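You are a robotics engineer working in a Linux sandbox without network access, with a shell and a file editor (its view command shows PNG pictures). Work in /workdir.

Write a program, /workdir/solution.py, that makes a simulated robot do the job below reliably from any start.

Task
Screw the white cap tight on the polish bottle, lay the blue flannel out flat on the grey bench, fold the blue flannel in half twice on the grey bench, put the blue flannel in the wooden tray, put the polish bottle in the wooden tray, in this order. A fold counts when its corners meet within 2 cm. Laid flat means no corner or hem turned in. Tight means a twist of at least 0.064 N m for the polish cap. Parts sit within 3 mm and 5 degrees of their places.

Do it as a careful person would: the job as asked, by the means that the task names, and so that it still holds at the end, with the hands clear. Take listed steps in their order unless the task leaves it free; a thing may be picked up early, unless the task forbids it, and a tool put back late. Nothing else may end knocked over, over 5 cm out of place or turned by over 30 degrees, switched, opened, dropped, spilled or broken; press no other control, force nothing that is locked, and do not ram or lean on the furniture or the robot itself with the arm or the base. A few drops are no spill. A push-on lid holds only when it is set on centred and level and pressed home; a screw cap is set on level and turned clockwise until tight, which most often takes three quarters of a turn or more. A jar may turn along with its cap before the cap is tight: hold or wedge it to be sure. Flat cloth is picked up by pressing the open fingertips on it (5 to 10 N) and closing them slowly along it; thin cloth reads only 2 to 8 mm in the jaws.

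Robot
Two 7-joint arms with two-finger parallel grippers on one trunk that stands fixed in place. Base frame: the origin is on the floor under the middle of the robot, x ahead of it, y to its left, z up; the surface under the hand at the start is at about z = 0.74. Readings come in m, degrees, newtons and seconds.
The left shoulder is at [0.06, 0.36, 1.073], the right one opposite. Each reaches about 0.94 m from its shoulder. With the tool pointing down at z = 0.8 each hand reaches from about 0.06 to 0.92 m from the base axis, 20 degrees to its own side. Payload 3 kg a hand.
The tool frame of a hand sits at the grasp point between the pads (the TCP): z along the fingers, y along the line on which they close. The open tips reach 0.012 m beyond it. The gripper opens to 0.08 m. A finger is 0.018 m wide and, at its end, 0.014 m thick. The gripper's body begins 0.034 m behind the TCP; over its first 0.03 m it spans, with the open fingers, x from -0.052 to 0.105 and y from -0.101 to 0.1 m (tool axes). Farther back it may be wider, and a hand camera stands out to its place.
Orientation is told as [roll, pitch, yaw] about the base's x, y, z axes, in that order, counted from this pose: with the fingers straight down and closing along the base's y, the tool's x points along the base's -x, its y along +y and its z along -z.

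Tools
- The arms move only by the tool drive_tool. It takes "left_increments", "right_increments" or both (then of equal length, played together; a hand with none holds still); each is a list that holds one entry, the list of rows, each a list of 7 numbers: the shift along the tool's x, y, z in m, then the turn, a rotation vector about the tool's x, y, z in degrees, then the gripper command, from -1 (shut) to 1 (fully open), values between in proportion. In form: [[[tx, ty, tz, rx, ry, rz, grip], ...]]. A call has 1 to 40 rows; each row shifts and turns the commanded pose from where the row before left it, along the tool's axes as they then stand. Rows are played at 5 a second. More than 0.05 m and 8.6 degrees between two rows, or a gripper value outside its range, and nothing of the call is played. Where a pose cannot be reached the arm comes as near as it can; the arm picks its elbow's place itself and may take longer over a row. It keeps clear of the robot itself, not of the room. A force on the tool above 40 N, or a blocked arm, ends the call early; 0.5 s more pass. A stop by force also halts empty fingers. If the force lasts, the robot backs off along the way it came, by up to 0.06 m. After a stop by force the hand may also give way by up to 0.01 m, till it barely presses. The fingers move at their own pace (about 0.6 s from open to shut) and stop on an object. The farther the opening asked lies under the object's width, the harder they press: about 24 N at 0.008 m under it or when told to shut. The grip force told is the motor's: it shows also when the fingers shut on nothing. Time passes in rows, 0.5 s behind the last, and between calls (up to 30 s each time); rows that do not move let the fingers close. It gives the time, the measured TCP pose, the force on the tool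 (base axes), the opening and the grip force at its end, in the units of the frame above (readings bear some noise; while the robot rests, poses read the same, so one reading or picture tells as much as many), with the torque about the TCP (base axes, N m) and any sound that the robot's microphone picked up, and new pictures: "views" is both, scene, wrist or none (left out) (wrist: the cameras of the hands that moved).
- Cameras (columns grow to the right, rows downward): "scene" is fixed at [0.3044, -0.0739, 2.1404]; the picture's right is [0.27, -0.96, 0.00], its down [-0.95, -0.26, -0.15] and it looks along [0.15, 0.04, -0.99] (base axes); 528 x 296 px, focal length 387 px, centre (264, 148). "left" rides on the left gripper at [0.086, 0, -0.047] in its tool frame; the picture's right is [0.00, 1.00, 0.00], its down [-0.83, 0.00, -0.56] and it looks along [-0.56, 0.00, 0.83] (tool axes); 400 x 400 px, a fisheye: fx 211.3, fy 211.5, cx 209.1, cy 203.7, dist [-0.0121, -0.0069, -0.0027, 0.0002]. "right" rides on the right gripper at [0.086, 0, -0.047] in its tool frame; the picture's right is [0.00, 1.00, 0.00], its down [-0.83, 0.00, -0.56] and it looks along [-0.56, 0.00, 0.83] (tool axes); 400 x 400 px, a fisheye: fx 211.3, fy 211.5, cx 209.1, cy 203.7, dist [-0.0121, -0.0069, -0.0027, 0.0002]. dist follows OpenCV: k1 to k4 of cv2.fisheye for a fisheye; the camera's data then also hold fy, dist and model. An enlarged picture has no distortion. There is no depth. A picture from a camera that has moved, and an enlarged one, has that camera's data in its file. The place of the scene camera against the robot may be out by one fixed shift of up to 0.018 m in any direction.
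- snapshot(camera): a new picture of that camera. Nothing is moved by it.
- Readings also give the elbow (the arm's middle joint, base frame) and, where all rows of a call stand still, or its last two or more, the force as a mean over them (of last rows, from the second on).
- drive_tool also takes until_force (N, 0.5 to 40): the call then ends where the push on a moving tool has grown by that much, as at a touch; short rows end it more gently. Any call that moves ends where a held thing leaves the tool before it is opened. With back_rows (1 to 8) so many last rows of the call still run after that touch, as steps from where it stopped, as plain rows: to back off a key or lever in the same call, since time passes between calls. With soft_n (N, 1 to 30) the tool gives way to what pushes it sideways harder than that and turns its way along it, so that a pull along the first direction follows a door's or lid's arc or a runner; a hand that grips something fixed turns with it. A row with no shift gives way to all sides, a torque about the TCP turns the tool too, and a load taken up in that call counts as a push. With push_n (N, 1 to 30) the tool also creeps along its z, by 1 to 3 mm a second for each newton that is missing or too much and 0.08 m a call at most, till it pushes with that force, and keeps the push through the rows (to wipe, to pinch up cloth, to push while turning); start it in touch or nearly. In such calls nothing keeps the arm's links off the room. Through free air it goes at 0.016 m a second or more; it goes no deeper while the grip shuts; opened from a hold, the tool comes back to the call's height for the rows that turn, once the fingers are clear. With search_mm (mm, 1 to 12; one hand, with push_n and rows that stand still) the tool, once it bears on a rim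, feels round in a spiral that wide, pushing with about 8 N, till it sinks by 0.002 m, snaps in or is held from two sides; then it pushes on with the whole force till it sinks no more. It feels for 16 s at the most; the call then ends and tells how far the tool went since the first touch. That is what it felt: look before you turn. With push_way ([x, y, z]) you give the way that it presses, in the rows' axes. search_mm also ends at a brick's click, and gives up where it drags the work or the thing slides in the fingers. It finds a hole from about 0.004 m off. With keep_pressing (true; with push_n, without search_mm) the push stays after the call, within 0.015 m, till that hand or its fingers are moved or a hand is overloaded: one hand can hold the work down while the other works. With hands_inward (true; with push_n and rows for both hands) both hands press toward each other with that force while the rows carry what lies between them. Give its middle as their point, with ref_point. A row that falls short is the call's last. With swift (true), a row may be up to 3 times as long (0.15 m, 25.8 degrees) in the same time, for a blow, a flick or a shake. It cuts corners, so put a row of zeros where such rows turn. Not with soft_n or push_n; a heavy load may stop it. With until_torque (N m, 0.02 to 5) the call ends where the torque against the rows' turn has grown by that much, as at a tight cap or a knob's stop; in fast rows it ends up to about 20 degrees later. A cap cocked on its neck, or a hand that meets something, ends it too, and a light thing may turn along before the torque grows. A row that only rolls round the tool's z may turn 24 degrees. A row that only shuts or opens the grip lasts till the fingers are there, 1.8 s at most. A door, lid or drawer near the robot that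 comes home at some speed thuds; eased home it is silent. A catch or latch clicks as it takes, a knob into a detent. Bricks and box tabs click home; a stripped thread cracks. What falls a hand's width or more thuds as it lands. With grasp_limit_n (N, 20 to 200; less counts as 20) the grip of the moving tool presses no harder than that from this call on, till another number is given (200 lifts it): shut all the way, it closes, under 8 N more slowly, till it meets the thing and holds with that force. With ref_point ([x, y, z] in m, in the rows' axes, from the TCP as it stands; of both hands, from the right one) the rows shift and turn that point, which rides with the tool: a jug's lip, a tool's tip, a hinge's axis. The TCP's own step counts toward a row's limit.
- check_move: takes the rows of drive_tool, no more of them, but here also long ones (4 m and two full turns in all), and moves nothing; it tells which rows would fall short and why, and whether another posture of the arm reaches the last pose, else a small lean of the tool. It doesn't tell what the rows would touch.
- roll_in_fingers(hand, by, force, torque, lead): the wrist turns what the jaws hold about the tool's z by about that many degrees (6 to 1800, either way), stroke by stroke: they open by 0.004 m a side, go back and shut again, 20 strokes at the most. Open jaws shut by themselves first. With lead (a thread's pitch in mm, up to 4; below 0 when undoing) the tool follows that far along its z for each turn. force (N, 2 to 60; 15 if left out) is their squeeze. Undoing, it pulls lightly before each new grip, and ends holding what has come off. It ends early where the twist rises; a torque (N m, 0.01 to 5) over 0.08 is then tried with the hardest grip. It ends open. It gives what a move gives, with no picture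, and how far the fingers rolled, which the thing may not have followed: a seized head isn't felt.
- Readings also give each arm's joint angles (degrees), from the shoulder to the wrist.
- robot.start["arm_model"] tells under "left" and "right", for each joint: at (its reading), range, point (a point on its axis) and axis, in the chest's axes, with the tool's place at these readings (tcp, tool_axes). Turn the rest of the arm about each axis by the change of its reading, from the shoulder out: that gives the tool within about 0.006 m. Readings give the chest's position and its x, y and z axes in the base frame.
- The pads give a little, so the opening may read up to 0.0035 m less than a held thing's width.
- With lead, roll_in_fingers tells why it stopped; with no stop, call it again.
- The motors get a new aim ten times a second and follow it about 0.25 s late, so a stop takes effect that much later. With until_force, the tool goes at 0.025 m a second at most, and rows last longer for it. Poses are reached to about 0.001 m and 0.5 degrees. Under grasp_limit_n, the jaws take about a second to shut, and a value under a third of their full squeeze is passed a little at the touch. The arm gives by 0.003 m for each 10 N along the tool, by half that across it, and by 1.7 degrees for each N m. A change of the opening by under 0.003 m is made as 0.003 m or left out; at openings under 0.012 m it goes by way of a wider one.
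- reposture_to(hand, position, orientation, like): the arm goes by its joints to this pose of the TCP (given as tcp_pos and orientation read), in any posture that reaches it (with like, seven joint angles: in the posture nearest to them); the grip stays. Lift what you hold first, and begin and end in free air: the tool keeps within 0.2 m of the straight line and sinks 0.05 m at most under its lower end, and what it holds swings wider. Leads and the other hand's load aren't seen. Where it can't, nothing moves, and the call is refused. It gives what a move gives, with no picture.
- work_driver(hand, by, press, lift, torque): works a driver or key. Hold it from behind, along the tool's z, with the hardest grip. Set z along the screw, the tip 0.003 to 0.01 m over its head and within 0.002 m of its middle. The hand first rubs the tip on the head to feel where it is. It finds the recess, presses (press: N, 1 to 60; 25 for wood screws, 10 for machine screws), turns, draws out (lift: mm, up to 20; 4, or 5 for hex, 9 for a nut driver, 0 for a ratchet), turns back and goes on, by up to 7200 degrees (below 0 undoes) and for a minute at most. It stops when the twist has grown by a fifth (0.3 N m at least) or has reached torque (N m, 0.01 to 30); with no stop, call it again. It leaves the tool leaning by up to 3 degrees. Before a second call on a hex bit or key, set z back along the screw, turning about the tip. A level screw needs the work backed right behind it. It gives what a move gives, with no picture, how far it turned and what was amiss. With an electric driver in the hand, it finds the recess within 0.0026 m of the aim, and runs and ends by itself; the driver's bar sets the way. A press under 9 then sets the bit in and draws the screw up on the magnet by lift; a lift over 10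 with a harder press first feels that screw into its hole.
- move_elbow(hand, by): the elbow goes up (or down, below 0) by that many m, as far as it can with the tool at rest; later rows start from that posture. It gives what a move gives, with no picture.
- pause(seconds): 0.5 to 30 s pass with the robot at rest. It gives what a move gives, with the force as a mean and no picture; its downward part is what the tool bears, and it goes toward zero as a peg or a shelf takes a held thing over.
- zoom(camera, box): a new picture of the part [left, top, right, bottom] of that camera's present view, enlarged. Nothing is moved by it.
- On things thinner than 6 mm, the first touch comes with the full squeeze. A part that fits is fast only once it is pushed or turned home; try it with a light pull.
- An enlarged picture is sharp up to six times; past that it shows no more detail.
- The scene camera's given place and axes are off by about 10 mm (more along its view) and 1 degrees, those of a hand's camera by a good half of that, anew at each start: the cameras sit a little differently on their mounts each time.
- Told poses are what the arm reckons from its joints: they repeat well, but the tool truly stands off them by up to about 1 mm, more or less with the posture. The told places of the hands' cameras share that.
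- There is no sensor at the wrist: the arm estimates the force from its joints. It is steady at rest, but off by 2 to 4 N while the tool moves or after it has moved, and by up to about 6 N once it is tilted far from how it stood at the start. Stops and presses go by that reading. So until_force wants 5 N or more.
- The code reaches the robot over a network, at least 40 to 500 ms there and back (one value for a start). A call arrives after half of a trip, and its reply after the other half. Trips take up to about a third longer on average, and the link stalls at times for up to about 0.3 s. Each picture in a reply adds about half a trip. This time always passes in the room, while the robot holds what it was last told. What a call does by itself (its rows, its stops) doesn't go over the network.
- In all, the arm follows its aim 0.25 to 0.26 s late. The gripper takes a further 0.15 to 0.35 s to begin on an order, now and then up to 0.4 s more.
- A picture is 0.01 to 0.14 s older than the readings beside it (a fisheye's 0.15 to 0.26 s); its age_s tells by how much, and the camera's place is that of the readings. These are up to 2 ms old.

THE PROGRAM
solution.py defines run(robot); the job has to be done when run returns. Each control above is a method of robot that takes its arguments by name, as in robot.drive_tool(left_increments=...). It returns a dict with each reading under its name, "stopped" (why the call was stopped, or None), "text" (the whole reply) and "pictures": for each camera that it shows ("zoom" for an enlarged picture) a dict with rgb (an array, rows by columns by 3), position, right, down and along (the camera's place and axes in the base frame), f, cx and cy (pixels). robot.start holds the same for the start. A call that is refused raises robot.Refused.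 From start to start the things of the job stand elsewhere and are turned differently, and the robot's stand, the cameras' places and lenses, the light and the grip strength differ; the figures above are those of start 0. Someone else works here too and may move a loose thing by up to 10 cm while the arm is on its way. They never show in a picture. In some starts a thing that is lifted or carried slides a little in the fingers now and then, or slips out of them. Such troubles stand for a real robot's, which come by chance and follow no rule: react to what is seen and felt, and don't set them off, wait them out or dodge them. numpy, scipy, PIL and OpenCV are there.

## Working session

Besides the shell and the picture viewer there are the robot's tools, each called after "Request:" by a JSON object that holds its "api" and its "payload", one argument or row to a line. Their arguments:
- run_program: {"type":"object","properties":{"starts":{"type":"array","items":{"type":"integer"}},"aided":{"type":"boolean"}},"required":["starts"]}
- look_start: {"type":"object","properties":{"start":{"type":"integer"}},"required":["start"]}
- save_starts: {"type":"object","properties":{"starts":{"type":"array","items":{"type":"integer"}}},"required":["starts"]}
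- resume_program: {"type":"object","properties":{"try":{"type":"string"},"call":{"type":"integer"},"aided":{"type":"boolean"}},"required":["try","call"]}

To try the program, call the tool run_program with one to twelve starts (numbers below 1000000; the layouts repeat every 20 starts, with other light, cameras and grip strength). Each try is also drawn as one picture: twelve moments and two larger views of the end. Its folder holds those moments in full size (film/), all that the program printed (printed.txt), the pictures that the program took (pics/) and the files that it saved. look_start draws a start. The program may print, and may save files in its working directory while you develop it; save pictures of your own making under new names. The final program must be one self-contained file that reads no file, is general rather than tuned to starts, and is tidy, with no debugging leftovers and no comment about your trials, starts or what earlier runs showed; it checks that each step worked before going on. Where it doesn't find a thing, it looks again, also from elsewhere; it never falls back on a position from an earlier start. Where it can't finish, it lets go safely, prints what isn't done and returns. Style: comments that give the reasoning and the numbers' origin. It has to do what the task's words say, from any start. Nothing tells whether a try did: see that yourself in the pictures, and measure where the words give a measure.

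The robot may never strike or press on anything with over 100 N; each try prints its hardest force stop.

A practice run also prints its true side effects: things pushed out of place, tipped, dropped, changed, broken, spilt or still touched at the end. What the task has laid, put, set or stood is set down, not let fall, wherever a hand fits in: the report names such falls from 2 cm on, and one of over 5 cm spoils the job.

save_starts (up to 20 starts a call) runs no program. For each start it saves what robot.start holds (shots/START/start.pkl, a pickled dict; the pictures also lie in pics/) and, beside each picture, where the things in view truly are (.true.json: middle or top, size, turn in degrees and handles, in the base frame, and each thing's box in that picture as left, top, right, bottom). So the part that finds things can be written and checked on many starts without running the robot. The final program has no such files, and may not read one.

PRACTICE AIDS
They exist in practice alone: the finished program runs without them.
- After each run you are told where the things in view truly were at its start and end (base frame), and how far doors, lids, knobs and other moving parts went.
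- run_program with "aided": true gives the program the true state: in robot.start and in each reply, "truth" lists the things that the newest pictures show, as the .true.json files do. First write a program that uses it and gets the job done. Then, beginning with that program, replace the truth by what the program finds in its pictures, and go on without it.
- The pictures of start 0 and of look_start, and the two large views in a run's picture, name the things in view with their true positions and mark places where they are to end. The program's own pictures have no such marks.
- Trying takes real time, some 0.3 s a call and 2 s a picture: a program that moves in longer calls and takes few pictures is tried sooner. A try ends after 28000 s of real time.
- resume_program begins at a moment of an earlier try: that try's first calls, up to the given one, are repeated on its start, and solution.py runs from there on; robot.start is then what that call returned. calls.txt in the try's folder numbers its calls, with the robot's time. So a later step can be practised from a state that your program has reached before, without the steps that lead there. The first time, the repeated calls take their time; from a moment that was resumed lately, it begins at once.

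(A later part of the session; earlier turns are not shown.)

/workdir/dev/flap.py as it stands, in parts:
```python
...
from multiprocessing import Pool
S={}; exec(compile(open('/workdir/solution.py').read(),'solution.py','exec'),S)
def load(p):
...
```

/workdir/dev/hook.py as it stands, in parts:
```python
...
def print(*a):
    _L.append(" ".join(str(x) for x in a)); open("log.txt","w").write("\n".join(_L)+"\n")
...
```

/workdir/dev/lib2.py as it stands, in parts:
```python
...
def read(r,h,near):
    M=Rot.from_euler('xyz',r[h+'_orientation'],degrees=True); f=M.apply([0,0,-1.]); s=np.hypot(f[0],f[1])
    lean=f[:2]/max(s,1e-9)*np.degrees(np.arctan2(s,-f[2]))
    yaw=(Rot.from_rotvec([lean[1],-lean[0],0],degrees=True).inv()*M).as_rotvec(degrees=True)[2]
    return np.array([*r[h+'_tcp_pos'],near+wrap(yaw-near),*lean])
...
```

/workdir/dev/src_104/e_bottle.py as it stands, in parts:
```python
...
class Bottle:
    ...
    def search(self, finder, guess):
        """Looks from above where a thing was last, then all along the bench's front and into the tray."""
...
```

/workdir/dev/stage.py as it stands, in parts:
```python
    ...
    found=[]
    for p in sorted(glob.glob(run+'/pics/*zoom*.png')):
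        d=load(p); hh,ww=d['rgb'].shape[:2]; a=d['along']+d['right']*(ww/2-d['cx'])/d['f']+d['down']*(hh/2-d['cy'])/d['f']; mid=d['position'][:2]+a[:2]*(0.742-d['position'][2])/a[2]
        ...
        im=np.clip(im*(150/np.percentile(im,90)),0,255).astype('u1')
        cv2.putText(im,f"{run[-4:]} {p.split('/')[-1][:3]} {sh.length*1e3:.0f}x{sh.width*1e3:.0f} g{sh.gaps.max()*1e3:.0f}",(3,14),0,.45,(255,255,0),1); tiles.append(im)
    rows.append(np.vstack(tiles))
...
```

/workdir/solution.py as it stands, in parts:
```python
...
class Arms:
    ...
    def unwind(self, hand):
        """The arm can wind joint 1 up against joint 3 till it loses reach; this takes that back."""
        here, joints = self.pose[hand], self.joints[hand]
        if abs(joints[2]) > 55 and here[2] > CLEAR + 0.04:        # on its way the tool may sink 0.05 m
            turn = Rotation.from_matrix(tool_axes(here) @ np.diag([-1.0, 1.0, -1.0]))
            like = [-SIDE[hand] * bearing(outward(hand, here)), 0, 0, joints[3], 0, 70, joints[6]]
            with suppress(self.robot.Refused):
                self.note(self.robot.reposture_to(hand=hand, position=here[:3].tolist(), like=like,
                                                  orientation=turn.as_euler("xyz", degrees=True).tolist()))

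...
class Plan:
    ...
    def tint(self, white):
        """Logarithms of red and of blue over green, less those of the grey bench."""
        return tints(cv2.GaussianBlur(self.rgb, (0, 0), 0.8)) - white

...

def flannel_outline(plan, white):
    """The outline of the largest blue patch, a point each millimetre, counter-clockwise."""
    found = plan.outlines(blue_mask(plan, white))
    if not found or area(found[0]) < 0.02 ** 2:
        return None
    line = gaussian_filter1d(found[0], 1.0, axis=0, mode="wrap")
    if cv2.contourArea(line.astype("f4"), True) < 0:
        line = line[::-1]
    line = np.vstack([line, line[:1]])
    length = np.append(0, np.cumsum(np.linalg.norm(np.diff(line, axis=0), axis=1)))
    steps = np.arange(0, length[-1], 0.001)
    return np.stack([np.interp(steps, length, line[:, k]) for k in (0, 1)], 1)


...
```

Request:
{"api": "run_program", "payload": {
  "starts": [2012,2013,2014,2015,2016,2017,2018,2019,2020,2021,2022,2023],
  "aided": false
}}

```text
start 2012: the program ran to its end; ended at 473 s after 185 calls; force stops 0; side effects: none; picture: runs/104_start2012/film.png
truly, at the start (base frame, m): polish bottle middle [0.501, 0.049, 0.792], turned -123.0 degrees; polish cap middle [0.529, -0.102, 0.748], turned -112.0 degrees; blue flannel middle [0.675, -0.376, 0.76], its own corners [[0.578, -0.386, 0.741], [0.659, -0.435, 0.752], [0.844, -0.367, 0.741], [0.605, -0.249, 0.741]], 31% lying open; grey bench top [0.845, 0.118, 0.74], turned -90.0 degrees; care tray top [0.751, 0.012, 0.745], turned -85.0 degrees; white power plug middle [0.563, 0.181, 0.745], turned -168.0 degrees; orange patch plug middle [0.513, 0.222, 0.746], turned -160.0 degrees; black power plug middle [0.613, 0.188, 0.745], turned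 -170.0 degrees; white power lead middle [0.563, 0.29, 0.742]; blue patch plug middle [0.463, 0.305, 0.746], turned -162.0 degrees; orange patch lead middle [0.513, 0.325, 0.743]; black power lead middle [0.613, 0.34, 0.742]; white power plug middle [0.563, 0.399, 0.745], turned -167.0 degrees; wooden tray middle [0.751, 0.012, 0.752], turned -85.0 degrees; orange patch plug middle [0.513, 0.428, 0.746], turned -160.0 degrees
truly, at the end (base frame, m): polish bottle middle [0.82, 0.066, 0.797], turned -56.0 degrees; polish cap middle [0.82, 0.066, 0.845], turned 148.0 degrees; blue flannel middle [0.692, -0.004, 0.749], its own corners [[0.624, -0.103, 0.748], [0.622, -0.105, 0.749], [0.626, -0.103, 0.756], [0.63, -0.102, 0.746]], 26% lying open; grey bench top [0.845, 0.118, 0.74], turned -90.0 degrees; care tray top [0.751, 0.012, 0.745], turned -85.0 degrees; wooden tray middle [0.751, 0.012, 0.752], turned -85.0 degrees; black power plug middle [0.613, 0.188, 0.745], turned -170.0 degrees; white power plug middle [0.563, 0.181, 0.745], turned -168.0 degrees; white power lead middle [0.563, 0.29, 0.742]; orange patch plug middle [0.513, 0.222, 0.746], turned -160.0 degrees; black power lead middle [0.613, 0.34, 0.742]; red wire reel middle [1.165, -0.015, 0.765], turned -90.0 degrees; pedalboard middle [0.756, 0.485, 0.78], turned -90.0 degrees
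Done.

start 2013: the program ran to its end; ended at 473 s after 189 calls; force stops 0; side effects: none; picture: runs/104_start2013/film.png
truly, at the start (base frame, m): polish bottle middle [0.458, 0.246, 0.792], turned 60.0 degrees; polish cap middle [0.438, -0.029, 0.748], turned 97.0 degrees; blue flannel middle [0.611, -0.255, 0.762], its own corners [[0.509, -0.25, 0.741], [0.598, -0.299, 0.741], [0.744, -0.275, 0.742], [0.568, -0.139, 0.742]], 26% lying open; grey bench top [0.845, 0.218, 0.74], turned -90.0 degrees; care tray top [0.723, 0.083, 0.745], turned -85.0 degrees; orange patch plug middle [0.513, 0.322, 0.746], turned -160.0 degrees; white power plug middle [0.563, 0.281, 0.745], turned -168.0 degrees; blue patch plug middle [0.463, 0.405, 0.746], turned -162.0 degrees; white power lead middle [0.563, 0.39, 0.742]; orange patch lead middle [0.513, 0.425, 0.743]; black power plug middle [0.613, 0.288, 0.745], turned -170.0 degrees; black power lead middle [0.613, 0.44, 0.742]; orange patch plug middle [0.513, 0.528, 0.746], turned -160.0 degrees; white power plug middle [0.563, 0.499, 0.745], turned -167.0 degrees; wooden tray middle [0.723, 0.083, 0.752], turned -85.0 degrees; blue patch lead middle [0.463, 0.585, 0.743]
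truly, at the end (base frame, m): polish bottle middle [0.786, 0.141, 0.797], turned 85.0 degrees; polish cap middle [0.786, 0.141, 0.845], turned -28.0 degrees; blue flannel middle [0.661, 0.092, 0.751], its own corners [[0.59, -0.005, 0.747], [0.593, -0.006, 0.753], [0.598, -0.01, 0.755], [0.597, 0.0, 0.746]], 25% lying open; grey bench top [0.845, 0.218, 0.74], turned -90.0 degrees; care tray top [0.723, 0.083, 0.745], turned -85.0 degrees; wooden tray middle [0.723, 0.083, 0.752], turned -85.0 degrees; black power plug middle [0.613, 0.288, 0.745], turned -170.0 degrees; white power plug middle [0.563, 0.281, 0.745], turned -168.0 degrees; red wire reel middle [1.165, 0.085, 0.765], turned -90.0 degrees; orange patch plug middle [0.513, 0.322, 0.746], turned -160.0 degrees; white power lead middle [0.563, 0.39, 0.742]; black power lead middle [0.613, 0.44, 0.742]; yellow wire reel middle [1.195, -0.015, 0.765], turned -90.0 degrees
Setback: not all plies are in the jaws
Done.

start 2014: the program ran to its end; ended at 430 s after 170 calls; force stops 0; side effects: none; picture: runs/104_start2014/film.png
truly, at the start (base frame, m): polish bottle middle [0.339, -0.012, 0.792], turned -171.0 degrees; polish cap middle [0.35, 0.171, 0.748], turned 135.0 degrees; blue flannel middle [0.538, -0.293, 0.763], its own corners [[0.432, -0.298, 0.742], [0.521, -0.297, 0.741], [0.703, -0.276, 0.741], [0.468, -0.177, 0.741]], 30% lying open; grey bench top [0.695, 0.168, 0.74], turned -90.0 degrees; care tray top [0.559, 0.051, 0.745], turned -82.0 degrees; black power plug middle [0.463, 0.238, 0.745], turned -170.0 degrees; white power plug middle [0.413, 0.231, 0.745], turned -168.0 degrees; wooden tray middle [0.559, 0.051, 0.752], turned -82.0 degrees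; white power lead middle [0.413, 0.34, 0.742]; black power lead middle [0.463, 0.39, 0.742]; orange patch plug middle [0.363, 0.272, 0.746], turned -160.0 degrees; orange patch lead middle [0.363, 0.375, 0.743]; white power plug middle [0.413, 0.449, 0.745], turned -167.0 degrees; pedalboard middle [0.606, 0.535, 0.78], turned -90.0 degrees; blue patch plug middle [0.313, 0.355, 0.746], turned -162.0 degrees; wiring chart middle [0.834, 0.535, 0.948], turned -90.0 degrees
truly, at the end (base frame, m): polish bottle middle [0.619, 0.107, 0.797], turned -137.0 degrees; polish cap middle [0.619, 0.107, 0.845], turned -23.0 degrees; blue flannel middle [0.498, 0.038, 0.749], its own corners [[0.432, -0.061, 0.747], [0.432, -0.064, 0.748], [0.435, -0.065, 0.753], [0.439, -0.062, 0.746]], 27% lying open; grey bench top [0.695, 0.168, 0.74], turned -90.0 degrees; care tray top [0.559, 0.051, 0.745], turned -82.0 degrees; wooden tray middle [0.559, 0.051, 0.752], turned -82.0 degrees; tailpiece middle [0.625, -0.715, 0.747], turned -94.0 degrees; saddle bridge middle [0.625, -0.78, 0.746], turned -85.0 degrees; red wire reel middle [1.015, 0.035, 0.765], turned -90.0 degrees; yellow wire reel middle [1.045, -0.065, 0.765], turned -90.0 degrees; white power lead middle [0.413, 0.34, 0.742]; pickup ring middle [0.745, -0.698, 0.744], turned -87.0 degrees; orange patch plug middle [0.363, 0.272, 0.746], turned -160.0 degrees; black power lead middle [0.463, 0.39, 0.742]
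Done.

start 2015: the program ran to its end; ended at 567 s after 246 calls; force stops 1, the hardest at 40 N; side effects: none; picture: runs/104_start2015/film.png
truly, at the start (base frame, m): polish bottle middle [0.301, -0.013, 0.792], turned 111.0 degrees; polish cap middle [0.374, 0.246, 0.748], turned 87.0 degrees; blue flannel middle [0.481, -0.213, 0.761], its own corners [[0.384, -0.225, 0.741], [0.477, -0.272, 0.741], [0.612, -0.256, 0.744], [0.468, -0.115, 0.741]], 29% lying open; grey bench top [0.695, 0.268, 0.74], turned -90.0 degrees; care tray top [0.609, 0.136, 0.745], turned -97.0 degrees; wooden tray middle [0.609, 0.136, 0.752], turned -97.0 degrees; black power plug middle [0.463, 0.338, 0.745], turned -170.0 degrees; white power plug middle [0.413, 0.331, 0.745], turned -168.0 degrees; black power lead middle [0.463, 0.49, 0.742]; white power lead middle [0.413, 0.44, 0.742]; orange patch plug middle [0.363, 0.372, 0.746], turned -160.0 degrees; wiring chart middle [0.834, 0.635, 0.948], turned -90.0 degrees; pedalboard middle [0.606, 0.635, 0.78], turned -90.0 degrees; orange patch lead middle [0.363, 0.475, 0.743]
truly, at the end (base frame, m): polish bottle middle [0.679, 0.176, 0.797], turned 163.0 degrees; polish cap middle [0.679, 0.176, 0.845], turned -49.0 degrees; blue flannel middle [0.544, 0.143, 0.75], its own corners [[0.458, 0.071, 0.759], [0.465, 0.04, 0.75], [0.453, 0.069, 0.75], [0.454, 0.07, 0.752]], 27% lying open; grey bench top [0.695, 0.268, 0.74], turned -90.0 degrees; care tray top [0.609, 0.136, 0.745], turned -97.0 degrees; wooden tray middle [0.609, 0.136, 0.752], turned -97.0 degrees; red wire reel middle [1.015, 0.135, 0.765], turned -90.0 degrees; saddle bridge middle [0.625, -0.68, 0.746], turned -85.0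 degrees; yellow wire reel middle [1.045, 0.035, 0.765], turned -90.0 degrees; tailpiece middle [0.625, -0.615, 0.747], turned -94.0 degrees; pickup ring middle [0.745, -0.678, 0.744], turned -92.0 degrees
Done.

start 2016: the program ran to its end; ended at 473 s after 202 calls; force stops 0; side effects: none; picture: runs/104_start2016/film.png
truly, at the start (base frame, m): polish bottle middle [0.49, 0.028, 0.792], turned -33.0 degrees; polish cap middle [0.463, -0.165, 0.748], turned 167.0 degrees; blue flannel middle [0.707, -0.456, 0.761], its own corners [[0.611, -0.44, 0.741], [0.689, -0.506, 0.741], [0.854, -0.495, 0.741], [0.699, -0.363, 0.741]], 30% lying open; grey bench top [0.845, 0.018, 0.74], turned -90.0 degrees; care tray top [0.701, -0.092, 0.745], turned -92.0 degrees; white power plug middle [0.563, 0.081, 0.745], turned -168.0 degrees; black power plug middle [0.613, 0.088, 0.745], turned -170.0 degrees; orange patch plug middle [0.513, 0.122, 0.746], turned -160.0 degrees; white power lead middle [0.563, 0.19, 0.742]; orange patch lead middle [0.513, 0.225, 0.743]; black power lead middle [0.613, 0.24, 0.742]; blue patch plug middle [0.463, 0.205, 0.746], turned -162.0 degrees; white power plug middle [0.563, 0.299, 0.745], turned -167.0 degrees; orange patch plug middle [0.513, 0.328, 0.746], turned -160.0 degrees; wooden tray middle [0.701, -0.092, 0.752], turned -92.0 degrees
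truly, at the end (base frame, m): polish bottle middle [0.774, -0.045, 0.797], turned 22.0 degrees; polish cap middle [0.774, -0.045, 0.845], turned 58.0 degrees; blue flannel middle [0.642, -0.097, 0.75], its own corners [[0.556, -0.181, 0.752], [0.556, -0.184, 0.754], [0.563, -0.183, 0.757], [0.579, -0.166, 0.747]], 25% lying open; grey bench top [0.845, 0.018, 0.74], turned -90.0 degrees; care tray top [0.701, -0.092, 0.745], turned -92.0 degrees; wooden tray middle [0.701, -0.092, 0.752], turned -92.0 degrees; black power plug middle [0.613, 0.088, 0.745], turned -170.0 degrees; white power plug middle [0.563, 0.081, 0.745], turned -168.0 degrees; black power lead middle [0.563, 0.53, 0.742]; blue patch lead middle [0.463, 0.385, 0.743]; white power lead middle [0.613, 0.58, 0.742]; white power plug middle [0.613, 0.689, 0.745], turned -167.0 degrees; orange patch plug middle [0.513, 0.122, 0.746], turned -160.0 degrees; white power lead middle [0.563, 0.19, 0.742]; black power lead middle [0.613, 0.24, 0.742]; white power plug middle [0.613, 0.471, 0.745], turned -168.0 degrees
Done.

start 2017: the program ran to its end; ended at 1152 s after 492 calls; force stops 0; side effects: none; picture: runs/104_start2017/film.png
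truly, at the start (base frame, m): polish bottle middle [0.34, 0.04, 0.792], turned -111.0 degrees; polish cap middle [0.374, -0.279, 0.748], turned -169.0 degrees; blue flannel middle [0.497, -0.387, 0.76], its own corners [[0.417, -0.353, 0.741], [0.493, -0.399, 0.741], [0.645, -0.44, 0.741], [0.486, -0.247, 0.744]], 30% lying open; grey bench top [0.695, 0.068, 0.74], turned -90.0 degrees; care tray top [0.634, -0.026, 0.745], turned -91.0 degrees; white power plug middle [0.413, 0.131, 0.745], turned -168.0 degrees; black power plug middle [0.463, 0.138, 0.745], turned -170.0 degrees; orange patch plug middle [0.363, 0.172, 0.746], turned -160.0 degrees; white power lead middle [0.413, 0.24, 0.742]; blue patch plug middle [0.313, 0.255, 0.746], turned -162.0 degrees; orange patch lead middle [0.363, 0.275, 0.743]; black power lead middle [0.463, 0.29, 0.742]; wooden tray middle [0.634, -0.026, 0.752], turned -91.0 degrees; white power plug middle [0.413, 0.349, 0.745], turned -167.0 degrees; orange patch plug middle [0.363, 0.378, 0.746], turned -160.0 degrees
truly, at the end (base frame, m): polish bottle middle [0.702, 0.025, 0.797], turned -79.0 degrees; polish cap middle [0.702, 0.025, 0.845], turned 58.0 degrees; blue flannel middle [0.573, -0.009, 0.751], its own corners [[0.647, -0.104, 0.756], [0.604, -0.084, 0.759], [0.634, -0.1, 0.768], [0.643, -0.106, 0.746]], 25% lying open; grey bench top [0.695, 0.068, 0.74], turned -90.0 degrees; care tray top [0.634, -0.026, 0.745], turned -91.0 degrees; wooden tray middle [0.634, -0.026, 0.752], turned -91.0 degrees; red wire reel middle [1.015, -0.065, 0.765], turned -90.0 degrees; yellow wire reel middle [1.045, -0.165, 0.765], turned -90.0 degrees; tailpiece middle [0.625, -0.815, 0.747], turned -94.0 degrees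; black power plug middle [0.463, 0.138, 0.745], turned -170.0 degrees; saddle bridge middle [0.625, -0.88, 0.746], turned -85.0 degrees; white power plug middle [0.413, 0.131, 0.745], turned -168.0 degrees; wiring chart middle [0.834, 0.435, 0.948], turned -90.0 degrees
Setback: not both plies are in the jaws
Setback: not both plies are in the jaws
Setback: a fold of the flannel has not come out even
Setback: stopped in row 18 (right hand): the held thing left the tool; the commanded pose is now the measured one
Setback: not all plies are in the jaws
Done.

start 2018: the program ran to its end; ended at 473 s after 195 calls; force stops 0; side effects: none; picture: runs/104_start2018/film.png
truly, at the start (base frame, m): polish bottle middle [0.486, 0.027, 0.792], turned 108.0 degrees; polish cap middle [0.472, 0.155, 0.748], turned -35.0 degrees; blue flannel middle [0.658, -0.278, 0.761], its own corners [[0.556, -0.257, 0.741], [0.629, -0.322, 0.745], [0.807, -0.307, 0.741], [0.613, -0.148, 0.741]], 30% lying open; grey bench top [0.795, 0.168, 0.74], turned -90.0 degrees; care tray top [0.728, 0.034, 0.745], turned -91.0 degrees; black power plug middle [0.563, 0.238, 0.745], turned -170.0 degrees; wooden tray middle [0.728, 0.034, 0.752], turned -91.0 degrees; white power plug middle [0.513, 0.231, 0.745], turned -168.0 degrees; white power lead middle [0.513, 0.34, 0.742]; orange patch plug middle [0.463, 0.272, 0.746], turned -160.0 degrees; black power lead middle [0.563, 0.39, 0.742]
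truly, at the end (base frame, m): polish bottle middle [0.801, 0.082, 0.797], turned 132.0 degrees; polish cap middle [0.801, 0.082, 0.845], turned 158.0 degrees; blue flannel middle [0.667, 0.026, 0.75], its own corners [[0.588, -0.064, 0.747], [0.591, -0.064, 0.751], [0.596, -0.065, 0.754], [0.593, -0.064, 0.746]], 26% lying open; grey bench top [0.795, 0.168, 0.74], turned -90.0 degrees; care tray top [0.728, 0.034, 0.745], turned -91.0 degrees; wooden tray middle [0.728, 0.034, 0.752], turned -91.0 degrees; red wire reel middle [1.115, 0.035, 0.765], turned -90.0 degrees; yellow wire reel middle [1.145, -0.065, 0.765], turned -90.0 degrees; tailpiece middle [0.725, -0.715, 0.747], turned -94.0 degrees; white power lead middle [0.513, 0.34, 0.742]; black power lead middle [0.563, 0.39, 0.742]; orange patch plug middle [0.463, 0.272, 0.746], turned -160.0 degrees; saddle bridge middle [0.725, -0.78, 0.746], turned -85.0 degrees
Done.

start 2019: the program ran to its end; ended at 1006 s after 409 calls; force stops 0; side effects: none; picture: runs/104_start2019/film.png
truly, at the start (base frame, m): polish bottle middle [0.439, -0.214, 0.792], turned 175.0 degrees; polish cap middle [0.428, 0.15, 0.748], turned 65.0 degrees; blue flannel middle [0.679, -0.339, 0.762], its own corners [[0.573, -0.322, 0.741], [0.671, -0.38, 0.741], [0.821, -0.379, 0.741], [0.64, -0.197, 0.741]], 27% lying open; grey bench top [0.795, 0.118, 0.74], turned -90.0 degrees; care tray top [0.619, -0.018, 0.745], turned -91.0 degrees; white power plug middle [0.513, 0.181, 0.745], turned -168.0 degrees; black power plug middle [0.563, 0.188, 0.745], turned -170.0 degrees; orange patch plug middle [0.463, 0.222, 0.746], turned -160.0 degrees; wooden tray middle [0.619, -0.018, 0.752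], turned -91.0 degrees; white power lead middle [0.513, 0.29, 0.742]; orange patch lead middle [0.463, 0.325, 0.743]; black power lead middle [0.563, 0.34, 0.742]; blue patch plug middle [0.413, 0.305, 0.746], turned -162.0 degrees
truly, at the end (base frame, m): polish bottle middle [0.692, 0.03, 0.797], turned -152.0 degrees; polish cap middle [0.692, 0.03, 0.845], turned -95.0 degrees; blue flannel middle [0.565, -0.024, 0.749], its own corners [[0.64, -0.117, 0.748], [0.638, -0.117, 0.75], [0.632, -0.116, 0.758], [0.635, -0.12, 0.746]], 27% lying open; grey bench top [0.795, 0.118, 0.74], turned -90.0 degrees; care tray top [0.62, -0.019, 0.745], turned -91.0 degrees; wooden tray middle [0.62, -0.019, 0.752], turned -91.0 degrees; black power plug middle [0.563, 0.188, 0.745], turned -170.0 degrees; white power plug middle [0.513, 0.181, 0.745], turned -168.0 degrees; red wire reel middle [1.115, -0.015, 0.765], turned -90.0 degrees; orange patch plug middle [0.463, 0.222, 0.746], turned -160.0 degrees; tailpiece middle [0.725, -0.765, 0.747], turned -94.0 degrees; yellow wire reel middle [1.145, -0.115, 0.765], turned -90.0 degrees; black power lead middle [0.563, 0.34, 0.742]
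Setback: the cap is not where it was
Setback: stopped in row 13 (right hand): the held thing left the tool; the commanded pose is now the measured one
Setback: the folded flannel has come into disorder
Done.

start 2020: the program ran to its end; ended at 440 s after 174 calls; force stops 0; side effects: none; picture: runs/104_start2020/film.png
truly, at the start (base frame, m): polish bottle middle [0.394, -0.174, 0.792], turned -141.0 degrees; polish cap middle [0.394, -0.019, 0.748], turned 93.0 degrees; blue flannel middle [0.525, -0.335, 0.76], its own corners [[0.427, -0.298, 0.741], [0.526, -0.342, 0.741], [0.657, -0.385, 0.745], [0.472, -0.205, 0.742]], 30% lying open; grey bench top [0.745, 0.118, 0.74], turned -90.0 degrees; care tray top [0.637, -0.014, 0.745], turned -102.0 degrees; black power plug middle [0.513, 0.188, 0.745], turned -170.0 degrees; white power plug middle [0.463, 0.181, 0.745], turned -168.0 degrees; orange patch plug middle [0.413, 0.222, 0.746], turned -160.0 degrees; wooden tray middle [0.637, -0.014, 0.752], turned -102.0 degrees; white power lead middle [0.463, 0.29, 0.742]; black power lead middle [0.513, 0.34, 0.742]; orange patch lead middle [0.413, 0.325, 0.743]; blue patch plug middle [0.363, 0.305, 0.746], turned -162.0 degrees; white power plug middle [0.463, 0.399, 0.745], turned -167.0 degrees; orange patch plug middle [0.413, 0.428, 0.746], turned -160.0 degrees
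truly, at the end (base frame, m): polish bottle middle [0.719, 0.021, 0.797], turned -116.0 degrees; polish cap middle [0.719, 0.021, 0.845], turned -73.0 degrees; blue flannel middle [0.576, -0.007, 0.749], its own corners [[0.48, -0.08, 0.748], [0.481, -0.08, 0.75], [0.484, -0.08, 0.757], [0.487, -0.082, 0.746]], 26% lying open; grey bench top [0.745, 0.118, 0.74], turned -90.0 degrees; care tray top [0.637, -0.014, 0.745], turned -102.0 degrees; wooden tray middle [0.637, -0.014, 0.752], turned -102.0 degrees; red wire reel middle [1.065, -0.015, 0.765], turned -90.0 degrees; tailpiece middle [0.675, -0.765, 0.747], turned -94.0 degrees; yellow wire reel middle [1.095, -0.115, 0.765], turned -90.0 degrees; saddle bridge middle [0.675, -0.83, 0.746], turned -85.0 degrees
Done.

start 2021: the program ran to its end; ended at 400 s after 174 calls; force stops 0; side effects: none; picture: runs/104_start2021/film.png
truly, at the start (base frame, m): polish bottle middle [0.41, 0.143, 0.792], turned 175.0 degrees; polish cap middle [0.323, -0.166, 0.748], turned -79.0 degrees; blue flannel middle [0.58, -0.366, 0.763], its own corners [[0.465, -0.386, 0.742], [0.584, -0.436, 0.741], [0.711, -0.37, 0.742], [0.541, -0.248, 0.742]], 26% lying open; grey bench top [0.745, 0.118, 0.74], turned -90.0 degrees; care tray top [0.617, 0.022, 0.745], turned -88.0 degrees; black power plug middle [0.513, 0.188, 0.745], turned -170.0 degrees; white power plug middle [0.463, 0.181, 0.745], turned -168.0 degrees; wooden tray middle [0.617, 0.022, 0.752], turned -88.0 degrees; orange patch plug middle [0.413, 0.222, 0.746], turned -160.0 degrees; white power lead middle [0.463, 0.29, 0.742]; black power lead middle [0.513, 0.34, 0.742]; orange patch lead middle [0.413, 0.325, 0.743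]; blue patch plug middle [0.363, 0.305, 0.746], turned -162.0 degrees; white power plug middle [0.463, 0.399, 0.745], turned -167.0 degrees; orange patch plug middle [0.413, 0.428, 0.746], turned -160.0 degrees; pedalboard middle [0.656, 0.485, 0.78], turned -90.0 degrees
truly, at the end (base frame, m): polish bottle middle [0.686, 0.074, 0.797], turned -154.0 degrees; polish cap middle [0.686, 0.074, 0.845], turned 163.0 degrees; blue flannel middle [0.559, 0.014, 0.75], its own corners [[0.486, -0.082, 0.747], [0.487, -0.08, 0.75], [0.492, -0.082, 0.756], [0.49, -0.08, 0.746]], 25% lying open; grey bench top [0.745, 0.118, 0.74], turned -90.0 degrees; care tray top [0.617, 0.022, 0.745], turned -88.0 degrees; wooden tray middle [0.617, 0.022, 0.752], turned -88.0 degrees; red wire reel middle [1.065, -0.015, 0.765], turned -90.0 degrees; black power plug middle [0.513, 0.188, 0.745], turned -170.0 degrees; white power plug middle [0.463, 0.181, 0.745], turned -168.0 degrees; tailpiece middle [0.675, -0.765, 0.747], turned -94.0 degrees; yellow wire reel middle [1.095, -0.115, 0.765], turned -90.0 degrees; saddle bridge middle [0.675, -0.83, 0.746], turned -85.0 degrees; black power lead middle [0.513, 0.34, 0.742]
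Done.

start 2022: the program ran to its end; ended at 633 s after 270 calls; force stops 0; side effects: none; picture: runs/104_start2022/film.png
truly, at the start (base frame, m): polish bottle middle [0.516, -0.016, 0.792], turned 176.0 degrees; polish cap middle [0.501, 0.062, 0.748], turned 168.0 degrees; blue flannel middle [0.626, -0.328, 0.762], its own corners [[0.529, -0.381, 0.741], [0.64, -0.358, 0.741], [0.775, -0.292, 0.741], [0.554, -0.228, 0.741]], 30% lying open; grey bench top [0.795, 0.168, 0.74], turned -90.0 degrees; care tray top [0.748, 0.082, 0.745], turned -91.0 degrees; black power plug middle [0.563, 0.238, 0.745], turned -170.0 degrees; white power plug middle [0.513, 0.231, 0.745], turned -168.0 degrees; orange patch plug middle [0.463, 0.272, 0.746], turned -160.0 degrees; white power lead middle [0.513, 0.34, 0.742]; wooden tray middle [0.748, 0.082, 0.752], turned -91.0 degrees; orange patch lead middle [0.463, 0.375, 0.743]; black power lead middle [0.563, 0.39, 0.742]; blue patch plug middle [0.413, 0.355, 0.746], turned -162.0 degrees
truly, at the end (base frame, m): polish bottle middle [0.82, 0.13, 0.797], turned -150.0 degrees; polish cap middle [0.82, 0.13, 0.845], turned 24.0 degrees; blue flannel middle [0.688, 0.08, 0.749], its own corners [[0.62, -0.011, 0.765], [0.611, -0.007, 0.746], [0.605, -0.006, 0.75], [0.609, -0.009, 0.757]], 26% lying open; grey bench top [0.795, 0.168, 0.74], turned -90.0 degrees; care tray top [0.748, 0.082, 0.745], turned -91.0 degrees; wooden tray middle [0.748, 0.082, 0.752], turned -91.0 degrees; black power plug middle [0.563, 0.238, 0.745], turned -170.0 degrees; red wire reel middle [1.115, 0.035, 0.765], turned -90.0 degrees; black power lead middle [0.563, 0.39, 0.742]; wiring chart middle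 [0.934, 0.535, 0.948], turned -90.0 degrees; yellow wire reel middle [1.145, -0.065, 0.765], turned -90.0 degrees; tailpiece middle [0.725, -0.715, 0.747], turned -94.0 degrees; saddle bridge middle [0.725, -0.78, 0.746], turned -85.0 degrees
Setback: stopped in row 30 (left hand): the held thing left the tool; the commanded pose is now the measured one
Done.

start 2023: the program ran to its end; ended at 453 s after 194 calls; force stops 0; side effects: none; picture: runs/104_start2023/film.png
truly, at the start (base frame, m): polish bottle middle [0.44, 0.304, 0.792], turned -131.0 degrees; polish cap middle [0.459, -0.03, 0.748], turned -88.0 degrees; blue flannel middle [0.628, -0.258, 0.763], its own corners [[0.536, -0.249, 0.741], [0.633, -0.281, 0.741], [0.773, -0.258, 0.741], [0.571, -0.128, 0.742]], 29% lying open; grey bench top [0.845, 0.218, 0.74], turned -90.0 degrees; care tray top [0.712, 0.104, 0.745], turned -87.0 degrees; black power plug middle [0.613, 0.288, 0.745], turned -170.0 degrees; white power plug middle [0.563, 0.281, 0.745], turned -168.0 degrees; white power lead middle [0.563, 0.39, 0.742]; orange patch plug middle [0.513, 0.322, 0.746], turned -160.0 degrees; black power lead middle [0.613, 0.44, 0.742]; orange patch lead middle [0.513, 0.425, 0.743]; blue patch plug middle [0.463, 0.405, 0.746], turned -162.0 degrees; white power plug middle [0.563, 0.499, 0.745], turned -167.0 degrees; orange patch plug middle [0.513, 0.528, 0.746], turned -160.0 degrees; black power plug middle [0.563, 0.578, 0.745], turned -170.0 degrees; black power plug middle [0.613, 0.592, 0.745], turned -170.0 degrees
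truly, at the end (base frame, m): polish bottle middle [0.782, 0.155, 0.797], turned -81.0 degrees; polish cap middle [0.782, 0.155, 0.845], turned 178.0 degrees; blue flannel middle [0.654, 0.09, 0.751], its own corners [[0.58, 0.0, 0.752], [0.581, -0.001, 0.754], [0.584, 0.001, 0.758], [0.599, -0.014, 0.764]], 26% lying open; grey bench top [0.845, 0.218, 0.74], turned -90.0 degrees; care tray top [0.712, 0.104, 0.745], turned -87.0 degrees; wooden tray middle [0.712, 0.104, 0.752], turned -87.0 degrees; black power plug middle [0.613, 0.288, 0.745], turned -170.0 degrees; red wire reel middle [1.165, 0.085, 0.765], turned -90.0 degrees; yellow wire reel middle [1.195, -0.015, 0.765], turned -90.0 degrees
Setback: stopped in row 5 (left hand): the held thing left the tool; the commanded pose is now the measured one
Setback: stopped in row 5 (left hand): the held thing left the tool; the commanded pose is now the measured one
Done.
```

```bash
cd /workdir && python3 - <<'E'
import numpy as np
C={2012:[[0.624,-0.103,0.748],[0.622,-0.105,0.749],[0.626,-0.103,0.756],[0.63,-0.102,0.746]],
2013:[[0.59,-0.005,0.747],[0.593,-0.006,0.753],[0.598,-0.01,0.755],[0.597,0.0,0.746]],
2014:[[0.432,-0.061,0.747],[0.432,-0.064,0.748],[0.435,-0.065,0.753],[0.439,-0.062,0.746]],
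2015:[[0.458,0.071,0.759],[0.465,0.04,0.75],[0.453,0.069,0.75],[0.454,0.07,0.752]],
2016:[[0.556,-0.181,0.752],[0.556,-0.184,0.754],[0.563,-0.183,0.757],[0.579,-0.166,0.747]],
2017:[[0.647,-0.104,0.756],[0.604,-0.084,0.759],[0.634,-0.1,0.768],[0.643,-0.106,0.746]],
2018:[[0.588,-0.064,0.747],[0.591,-0.064,0.751],[0.596,-0.065,0.754],[0.593,-0.064,0.746]],
2019:[[0.64,-0.117,0.748],[0.638,-0.117,0.75],[0.632,-0.116,0.758],[0.635,-0.12,0.746]],
2020:[[0.48,-0.08,0.748],[0.481,-0.08,0.75],[0.484,-0.08,0.757],[0.487,-0.082,0.746]],
2021:[[0.486,-0.082,0.747],[0.487,-0.08,0.75],[0.492,-0.082,0.756],[0.49,-0.08,0.746]],
2022:[[0.62,-0.011,0.765],[0.611,-0.007,0.746],[0.605,-0.006,0.75],[0.609,-0.009,0.757]],
2023:[[0.58,0.0,0.752],[0.581,-0.001,0.754],[0.584,0.001,0.758],[0.599,-0.014,0.764]]}
for k,c in C.items():
    c=np.array(c); print(k, round(1000*np.linalg.norm(c[:,None]-c,axis=-1).max(),1), round(1000*np.linalg.norm((c[:,None]-c)[...,:2],axis=-1).max(),1))
E
cat > dev/seq.py <<'E'
# last looks of runs as plans
import sys,glob,json,numpy as np,cv2
S={}; exec(compile(open('/workdir/solution.py').read(),'solution.py','exec'),S)
def load(p):
    d=json.load(open(p[:-4]+'.json')); d={k:(np.array(v) if isinstance(v,list) and k!='dist' else v) for k,v in d.items()}
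    d['rgb']=cv2.imread(p)[...,::-1].copy(); return d
rows=[]; N=int(sys.argv[2])
for run in sys.argv[3:]:
    tiles=[]
    for p in sorted(glob.glob(run+'/pics/*zoom*.png')):
        d=load(p); hh,ww=d['rgb'].shape[:2]; a=d['along']+d['right']*(ww/2-d['cx'])/d['f']+d['down']*(hh/2-d['cy'])/d['f']; mid=d['position'][:2]+a[:2]*(0.742-d['position'][2])/a[2]
        plan=S['Plan']([d],mid,0.5,grain=0.003,below=5)
        t=plan.tint(0)[plan.seen]; g=t[(t[:,1]-t[:,0]<0.25)&(t[:,1]-t[:,0]>-0.25)]
        if len(g)<100: continue
        o=S['flannel_outline'](plan,np.median(g,0))
        if o is None: continue
        sh=S['Sheet'](o); h=max(.13,.56*max(sh.length,sh.width))
        pl=S['Plan']([d],sh.middle,h,grain=2*h/320,below=5); im=np.ascontiguousarray(pl.rgb.clip(0,255).astype('u1').transpose(1,0,2)[::-1,::-1])
        im=np.clip(im*(170/np.percentile(im,90)),0,255).astype('u1')
        cv2.putText(im,f"{run[-4:]} {p.split('/')[-1][:3]} {sh.length*1e3:.0f}x{sh.width*1e3:.0f} g{sh.gaps.max()*1e3:.0f}",(3,14),0,.45,(255,255,0),1); tiles.append(im)
    rows.append(np.hstack(tiles[-N:]))
cv2.imwrite(sys.argv[1],np.vstack(rows)[...,::-1])
E
python3 dev/seq.py dev/m.png 5 runs/104_start2015 runs/104_start2016 runs/104_start2017 runs/104_start2022 runs/104_start2023
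```

```text
2012 10.8 8.5
2013 13.5 10.0
2014 8.6 7.3
2015 33.0 32.0
2016 30.0 29.2
2017 47.5 47.4
2018 10.7 8.1
2019 13.0 8.1
2020 11.6 7.3
2021 10.8 6.0
2022 21.8 15.8
2023 26.5 23.6
```

View /workdir/dev/m.png

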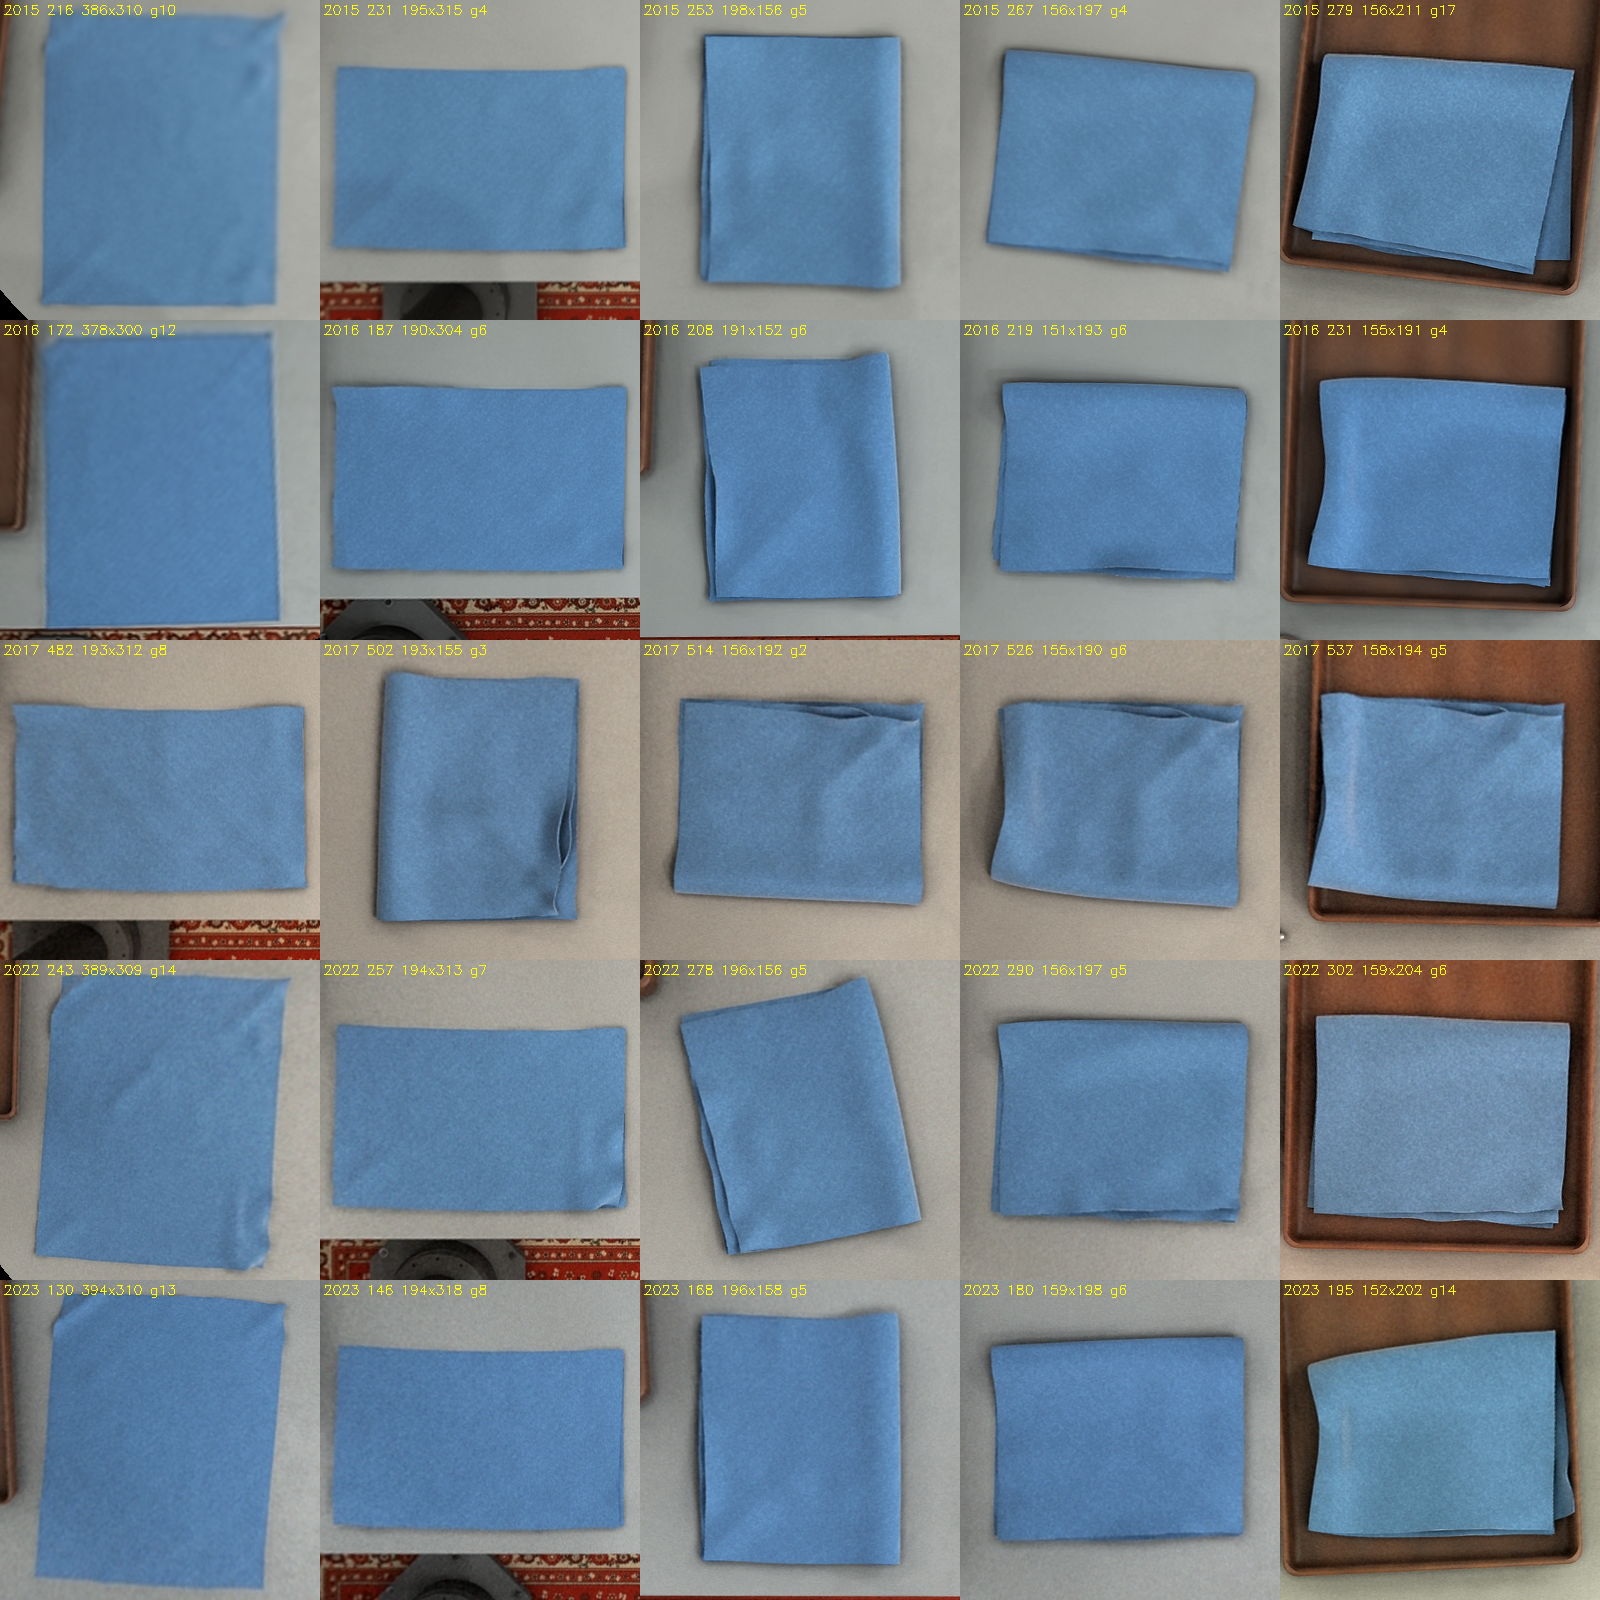

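```bash
cd /workdir && python3 - <<'E'
import glob,re,numpy as np,ast
def C(l): return np.array(ast.literal_eval(l[l.index('[['):l.index(']]')+2]))
def sp(c): return round(1000*np.linalg.norm(c[:,None]-c,axis=-1).max())
for f in sorted(glob.glob('runs/09[4-9]*/log.txt')+glob.glob('runs/10[01]*/log.txt')):
    L=open(f).read().split('\n'); out=[]
    for i,l in enumerate(L):
        if l.startswith('S slid'): out.append('slid %d'%sp(C(l)))
        if re.match(r'\d+ (sweep|scoop):',l):
            w=re.search(r' w([\d.]+)',l).group(1); z=re.search(r'[rl]\[[^\]]*, ([\d.]+)\]',l).group(1)
            if float(w)<20: out.append(l.split()[1][:5]+' w'+w+' z'+z[2:]+('!'+l.split('] ')[-1][18:50] if 'stopped' in l else ''))
        if l.startswith('S tray'):
            c=C(l); out.append('TRAY %d lowest-off %s |'%(sp(c), np.round(1000*(c[c[:,2].argmin()]-np.median(c,0))[:2]).astype(int).tolist()))
    if out: print(f[5:18],*out)
E
for s in 2015 2016 2023 2012 2014 2020; do echo $s; tail -27 runs/104_start$s/calls.txt | awk '{printf "%.1f ", $2-p; p=$2}'; echo; done
```

```text
094_start1027 slid 14 slid 15 scoop w13.8 z755 scoop w3.5 z767
095_start1040 slid 7 sweep w14.5 z754 scoop w14.5 z768 TRAY 8 lowest-off [3, 1] |
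095_start1041 slid 10 sweep w7.7 z755 scoop w7.7 z768 TRAY 11 lowest-off [1, 0] |
095_start1042 slid 15 sweep w6.9 z755 scoop w6.4 z766 TRAY 19 lowest-off [2, -4] |
095_start1043 slid 16 sweep w4.7 z755 scoop w4.7 z768 TRAY 18 lowest-off [11, -7] |
095_start1045 slid 12 sweep w13.3 z755 scoop w8.5 z767 TRAY 14 lowest-off [3, 1] |
095_start1046 slid 13 sweep w7.2 z755 scoop w7.2 z768 TRAY 14 lowest-off [5, 1] |
095_start1048 slid 12 sweep w8.7 z755 scoop w7.1 z766 TRAY 10 lowest-off [2, 1] |
095_start1050 slid 16 sweep w8.3 z755 scoop w6.6 z77 TRAY 23 lowest-off [14, -11] |
095_start1051 slid 10 sweep w14.6 z754 scoop w14.2 z765 TRAY 10 lowest-off [2, 1] |
095_start1052 slid 17 sweep w12.9 z754 scoop w12.9 z765 TRAY 33 lowest-off [18, -21] | slid 33 TRAY 33 lowest-off [18, -21] | slid 33 sweep w8.9 z76 scoop w8.3 z773 TRAY 29 lowest-off [18, -11] | slid 29 sweep w9.2 z76 scoop w8.6 z769 TRAY 29 lowest-off [19, -12] |
096_start1027 slid 14 sweep w7.3 z755 scoop w6.2 z768
097_start1027 slid 14 sweep w8.9 z755
098_start1027 slid 14 sweep w8.9 z755
099_start1027 slid 14 sweep w7.8 z755
101_start1067 slid 12 sweep w7.0 z755 scoop w6.8 z766 TRAY 12 lowest-off [1, 4] |
101_start1069 slid 12 sweep w8.7 z755 scoop w8.3 z766 TRAY 12 lowest-off [3, -2] |
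101_start1073 slid 12 sweep w8.6 z754 scoop w8.2 z765 TRAY 11 lowest-off [3, 0] |
101_start1074 slid 12 sweep w9.9 z754 scoop w7.6 z767 TRAY 13 lowest-off [7, -1] |
101_start1075 slid 17 sweep w6.0 z755 scoop w2.3 z768 TRAY 17 lowest-off [-2, 1] | slid 16 sweep w3.9 z754 scoop w3.7 z769 TRAY 17 lowest-off [-1, 1] | slid 17 sweep w4.3 z754 scoop w4.1 z768 TRAY 17 lowest-off [-1, 1] |
101_start1076 slid 12 sweep w3.4 z755 scoop w3.4 z768 TRAY 12 lowest-off [1, 6] | slid 12 sweep w7.2 z756 scoop w3.8 z768 TRAY 12 lowest-off [1, 6] | slid 12 sweep w6.5 z755 scoop w3.8 z768 TRAY 13 lowest-off [1, 6] | slid 13 sweep w3.4 z755 scoop w3.2 z768 TRAY 13 lowest-off [1, 7] |
101_start1077 slid 10 sweep w7.4 z755 scoop w7.3 z767 TRAY 11 lowest-off [5, -1] |
101_start1078 slid 14 sweep w8.5 z755 scoop w8.2 z768 TRAY 11 lowest-off [1, 1] |
101_start1079 slid 14 sweep w8.5 z754 scoop w8.3 z768 TRAY 15 lowest-off [1, 2] |
2015
498.2 2.4 0.0 0.2 7.2 1.0 2.8 4.0 0.7 7.6 3.2 5.1 4.0 1.8 0.2 1.9 2.8 1.5 2.9 1.7 8.6 2.4 1.0 1.2 2.1 1.5 1.4 
2016
407.2 2.6 2.5 0.3 0.1 6.9 1.2 2.7 4.0 0.8 7.6 3.2 2.6 1.9 0.2 1.8 2.9 1.6 3.0 1.3 8.0 2.6 1.8 1.1 2.0 1.8 1.2 
2023
402.3 2.1 2.2 1.8 1.5 3.0 1.9 1.3 1.0 0.9 1.0 1.2 0.7 2.2 2.3 1.7 1.5 3.0 1.8 8.6 1.4 2.5 1.0 1.2 1.9 1.4 1.5 
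2012
396.4 2.0 2.9 0.3 7.2 2.0 2.8 4.0 1.0 7.7 3.5 4.8 4.9 1.9 0.3 1.8 2.9 2.5 3.1 1.8 8.5 2.6 1.1 1.3 2.1 1.7 1.5 
2014
349.2 0.2 7.1 1.0 2.7 4.0 0.9 7.5 3.4 4.6 5.0 1.8 0.2 1.9 3.9 5.4 1.5 2.9 1.9 8.0 1.7 1.0 1.2 4.9 4.5 1.9 1.4 
2020
368.0 0.3 7.1 1.1 3.1 4.1 1.6 7.7 3.2 2.7 2.0 0.3 2.1 4.2 4.1 2.7 0.2 1.7 3.0 2.0 8.7 2.5 1.0 1.3 2.1 1.5 1.5 
```

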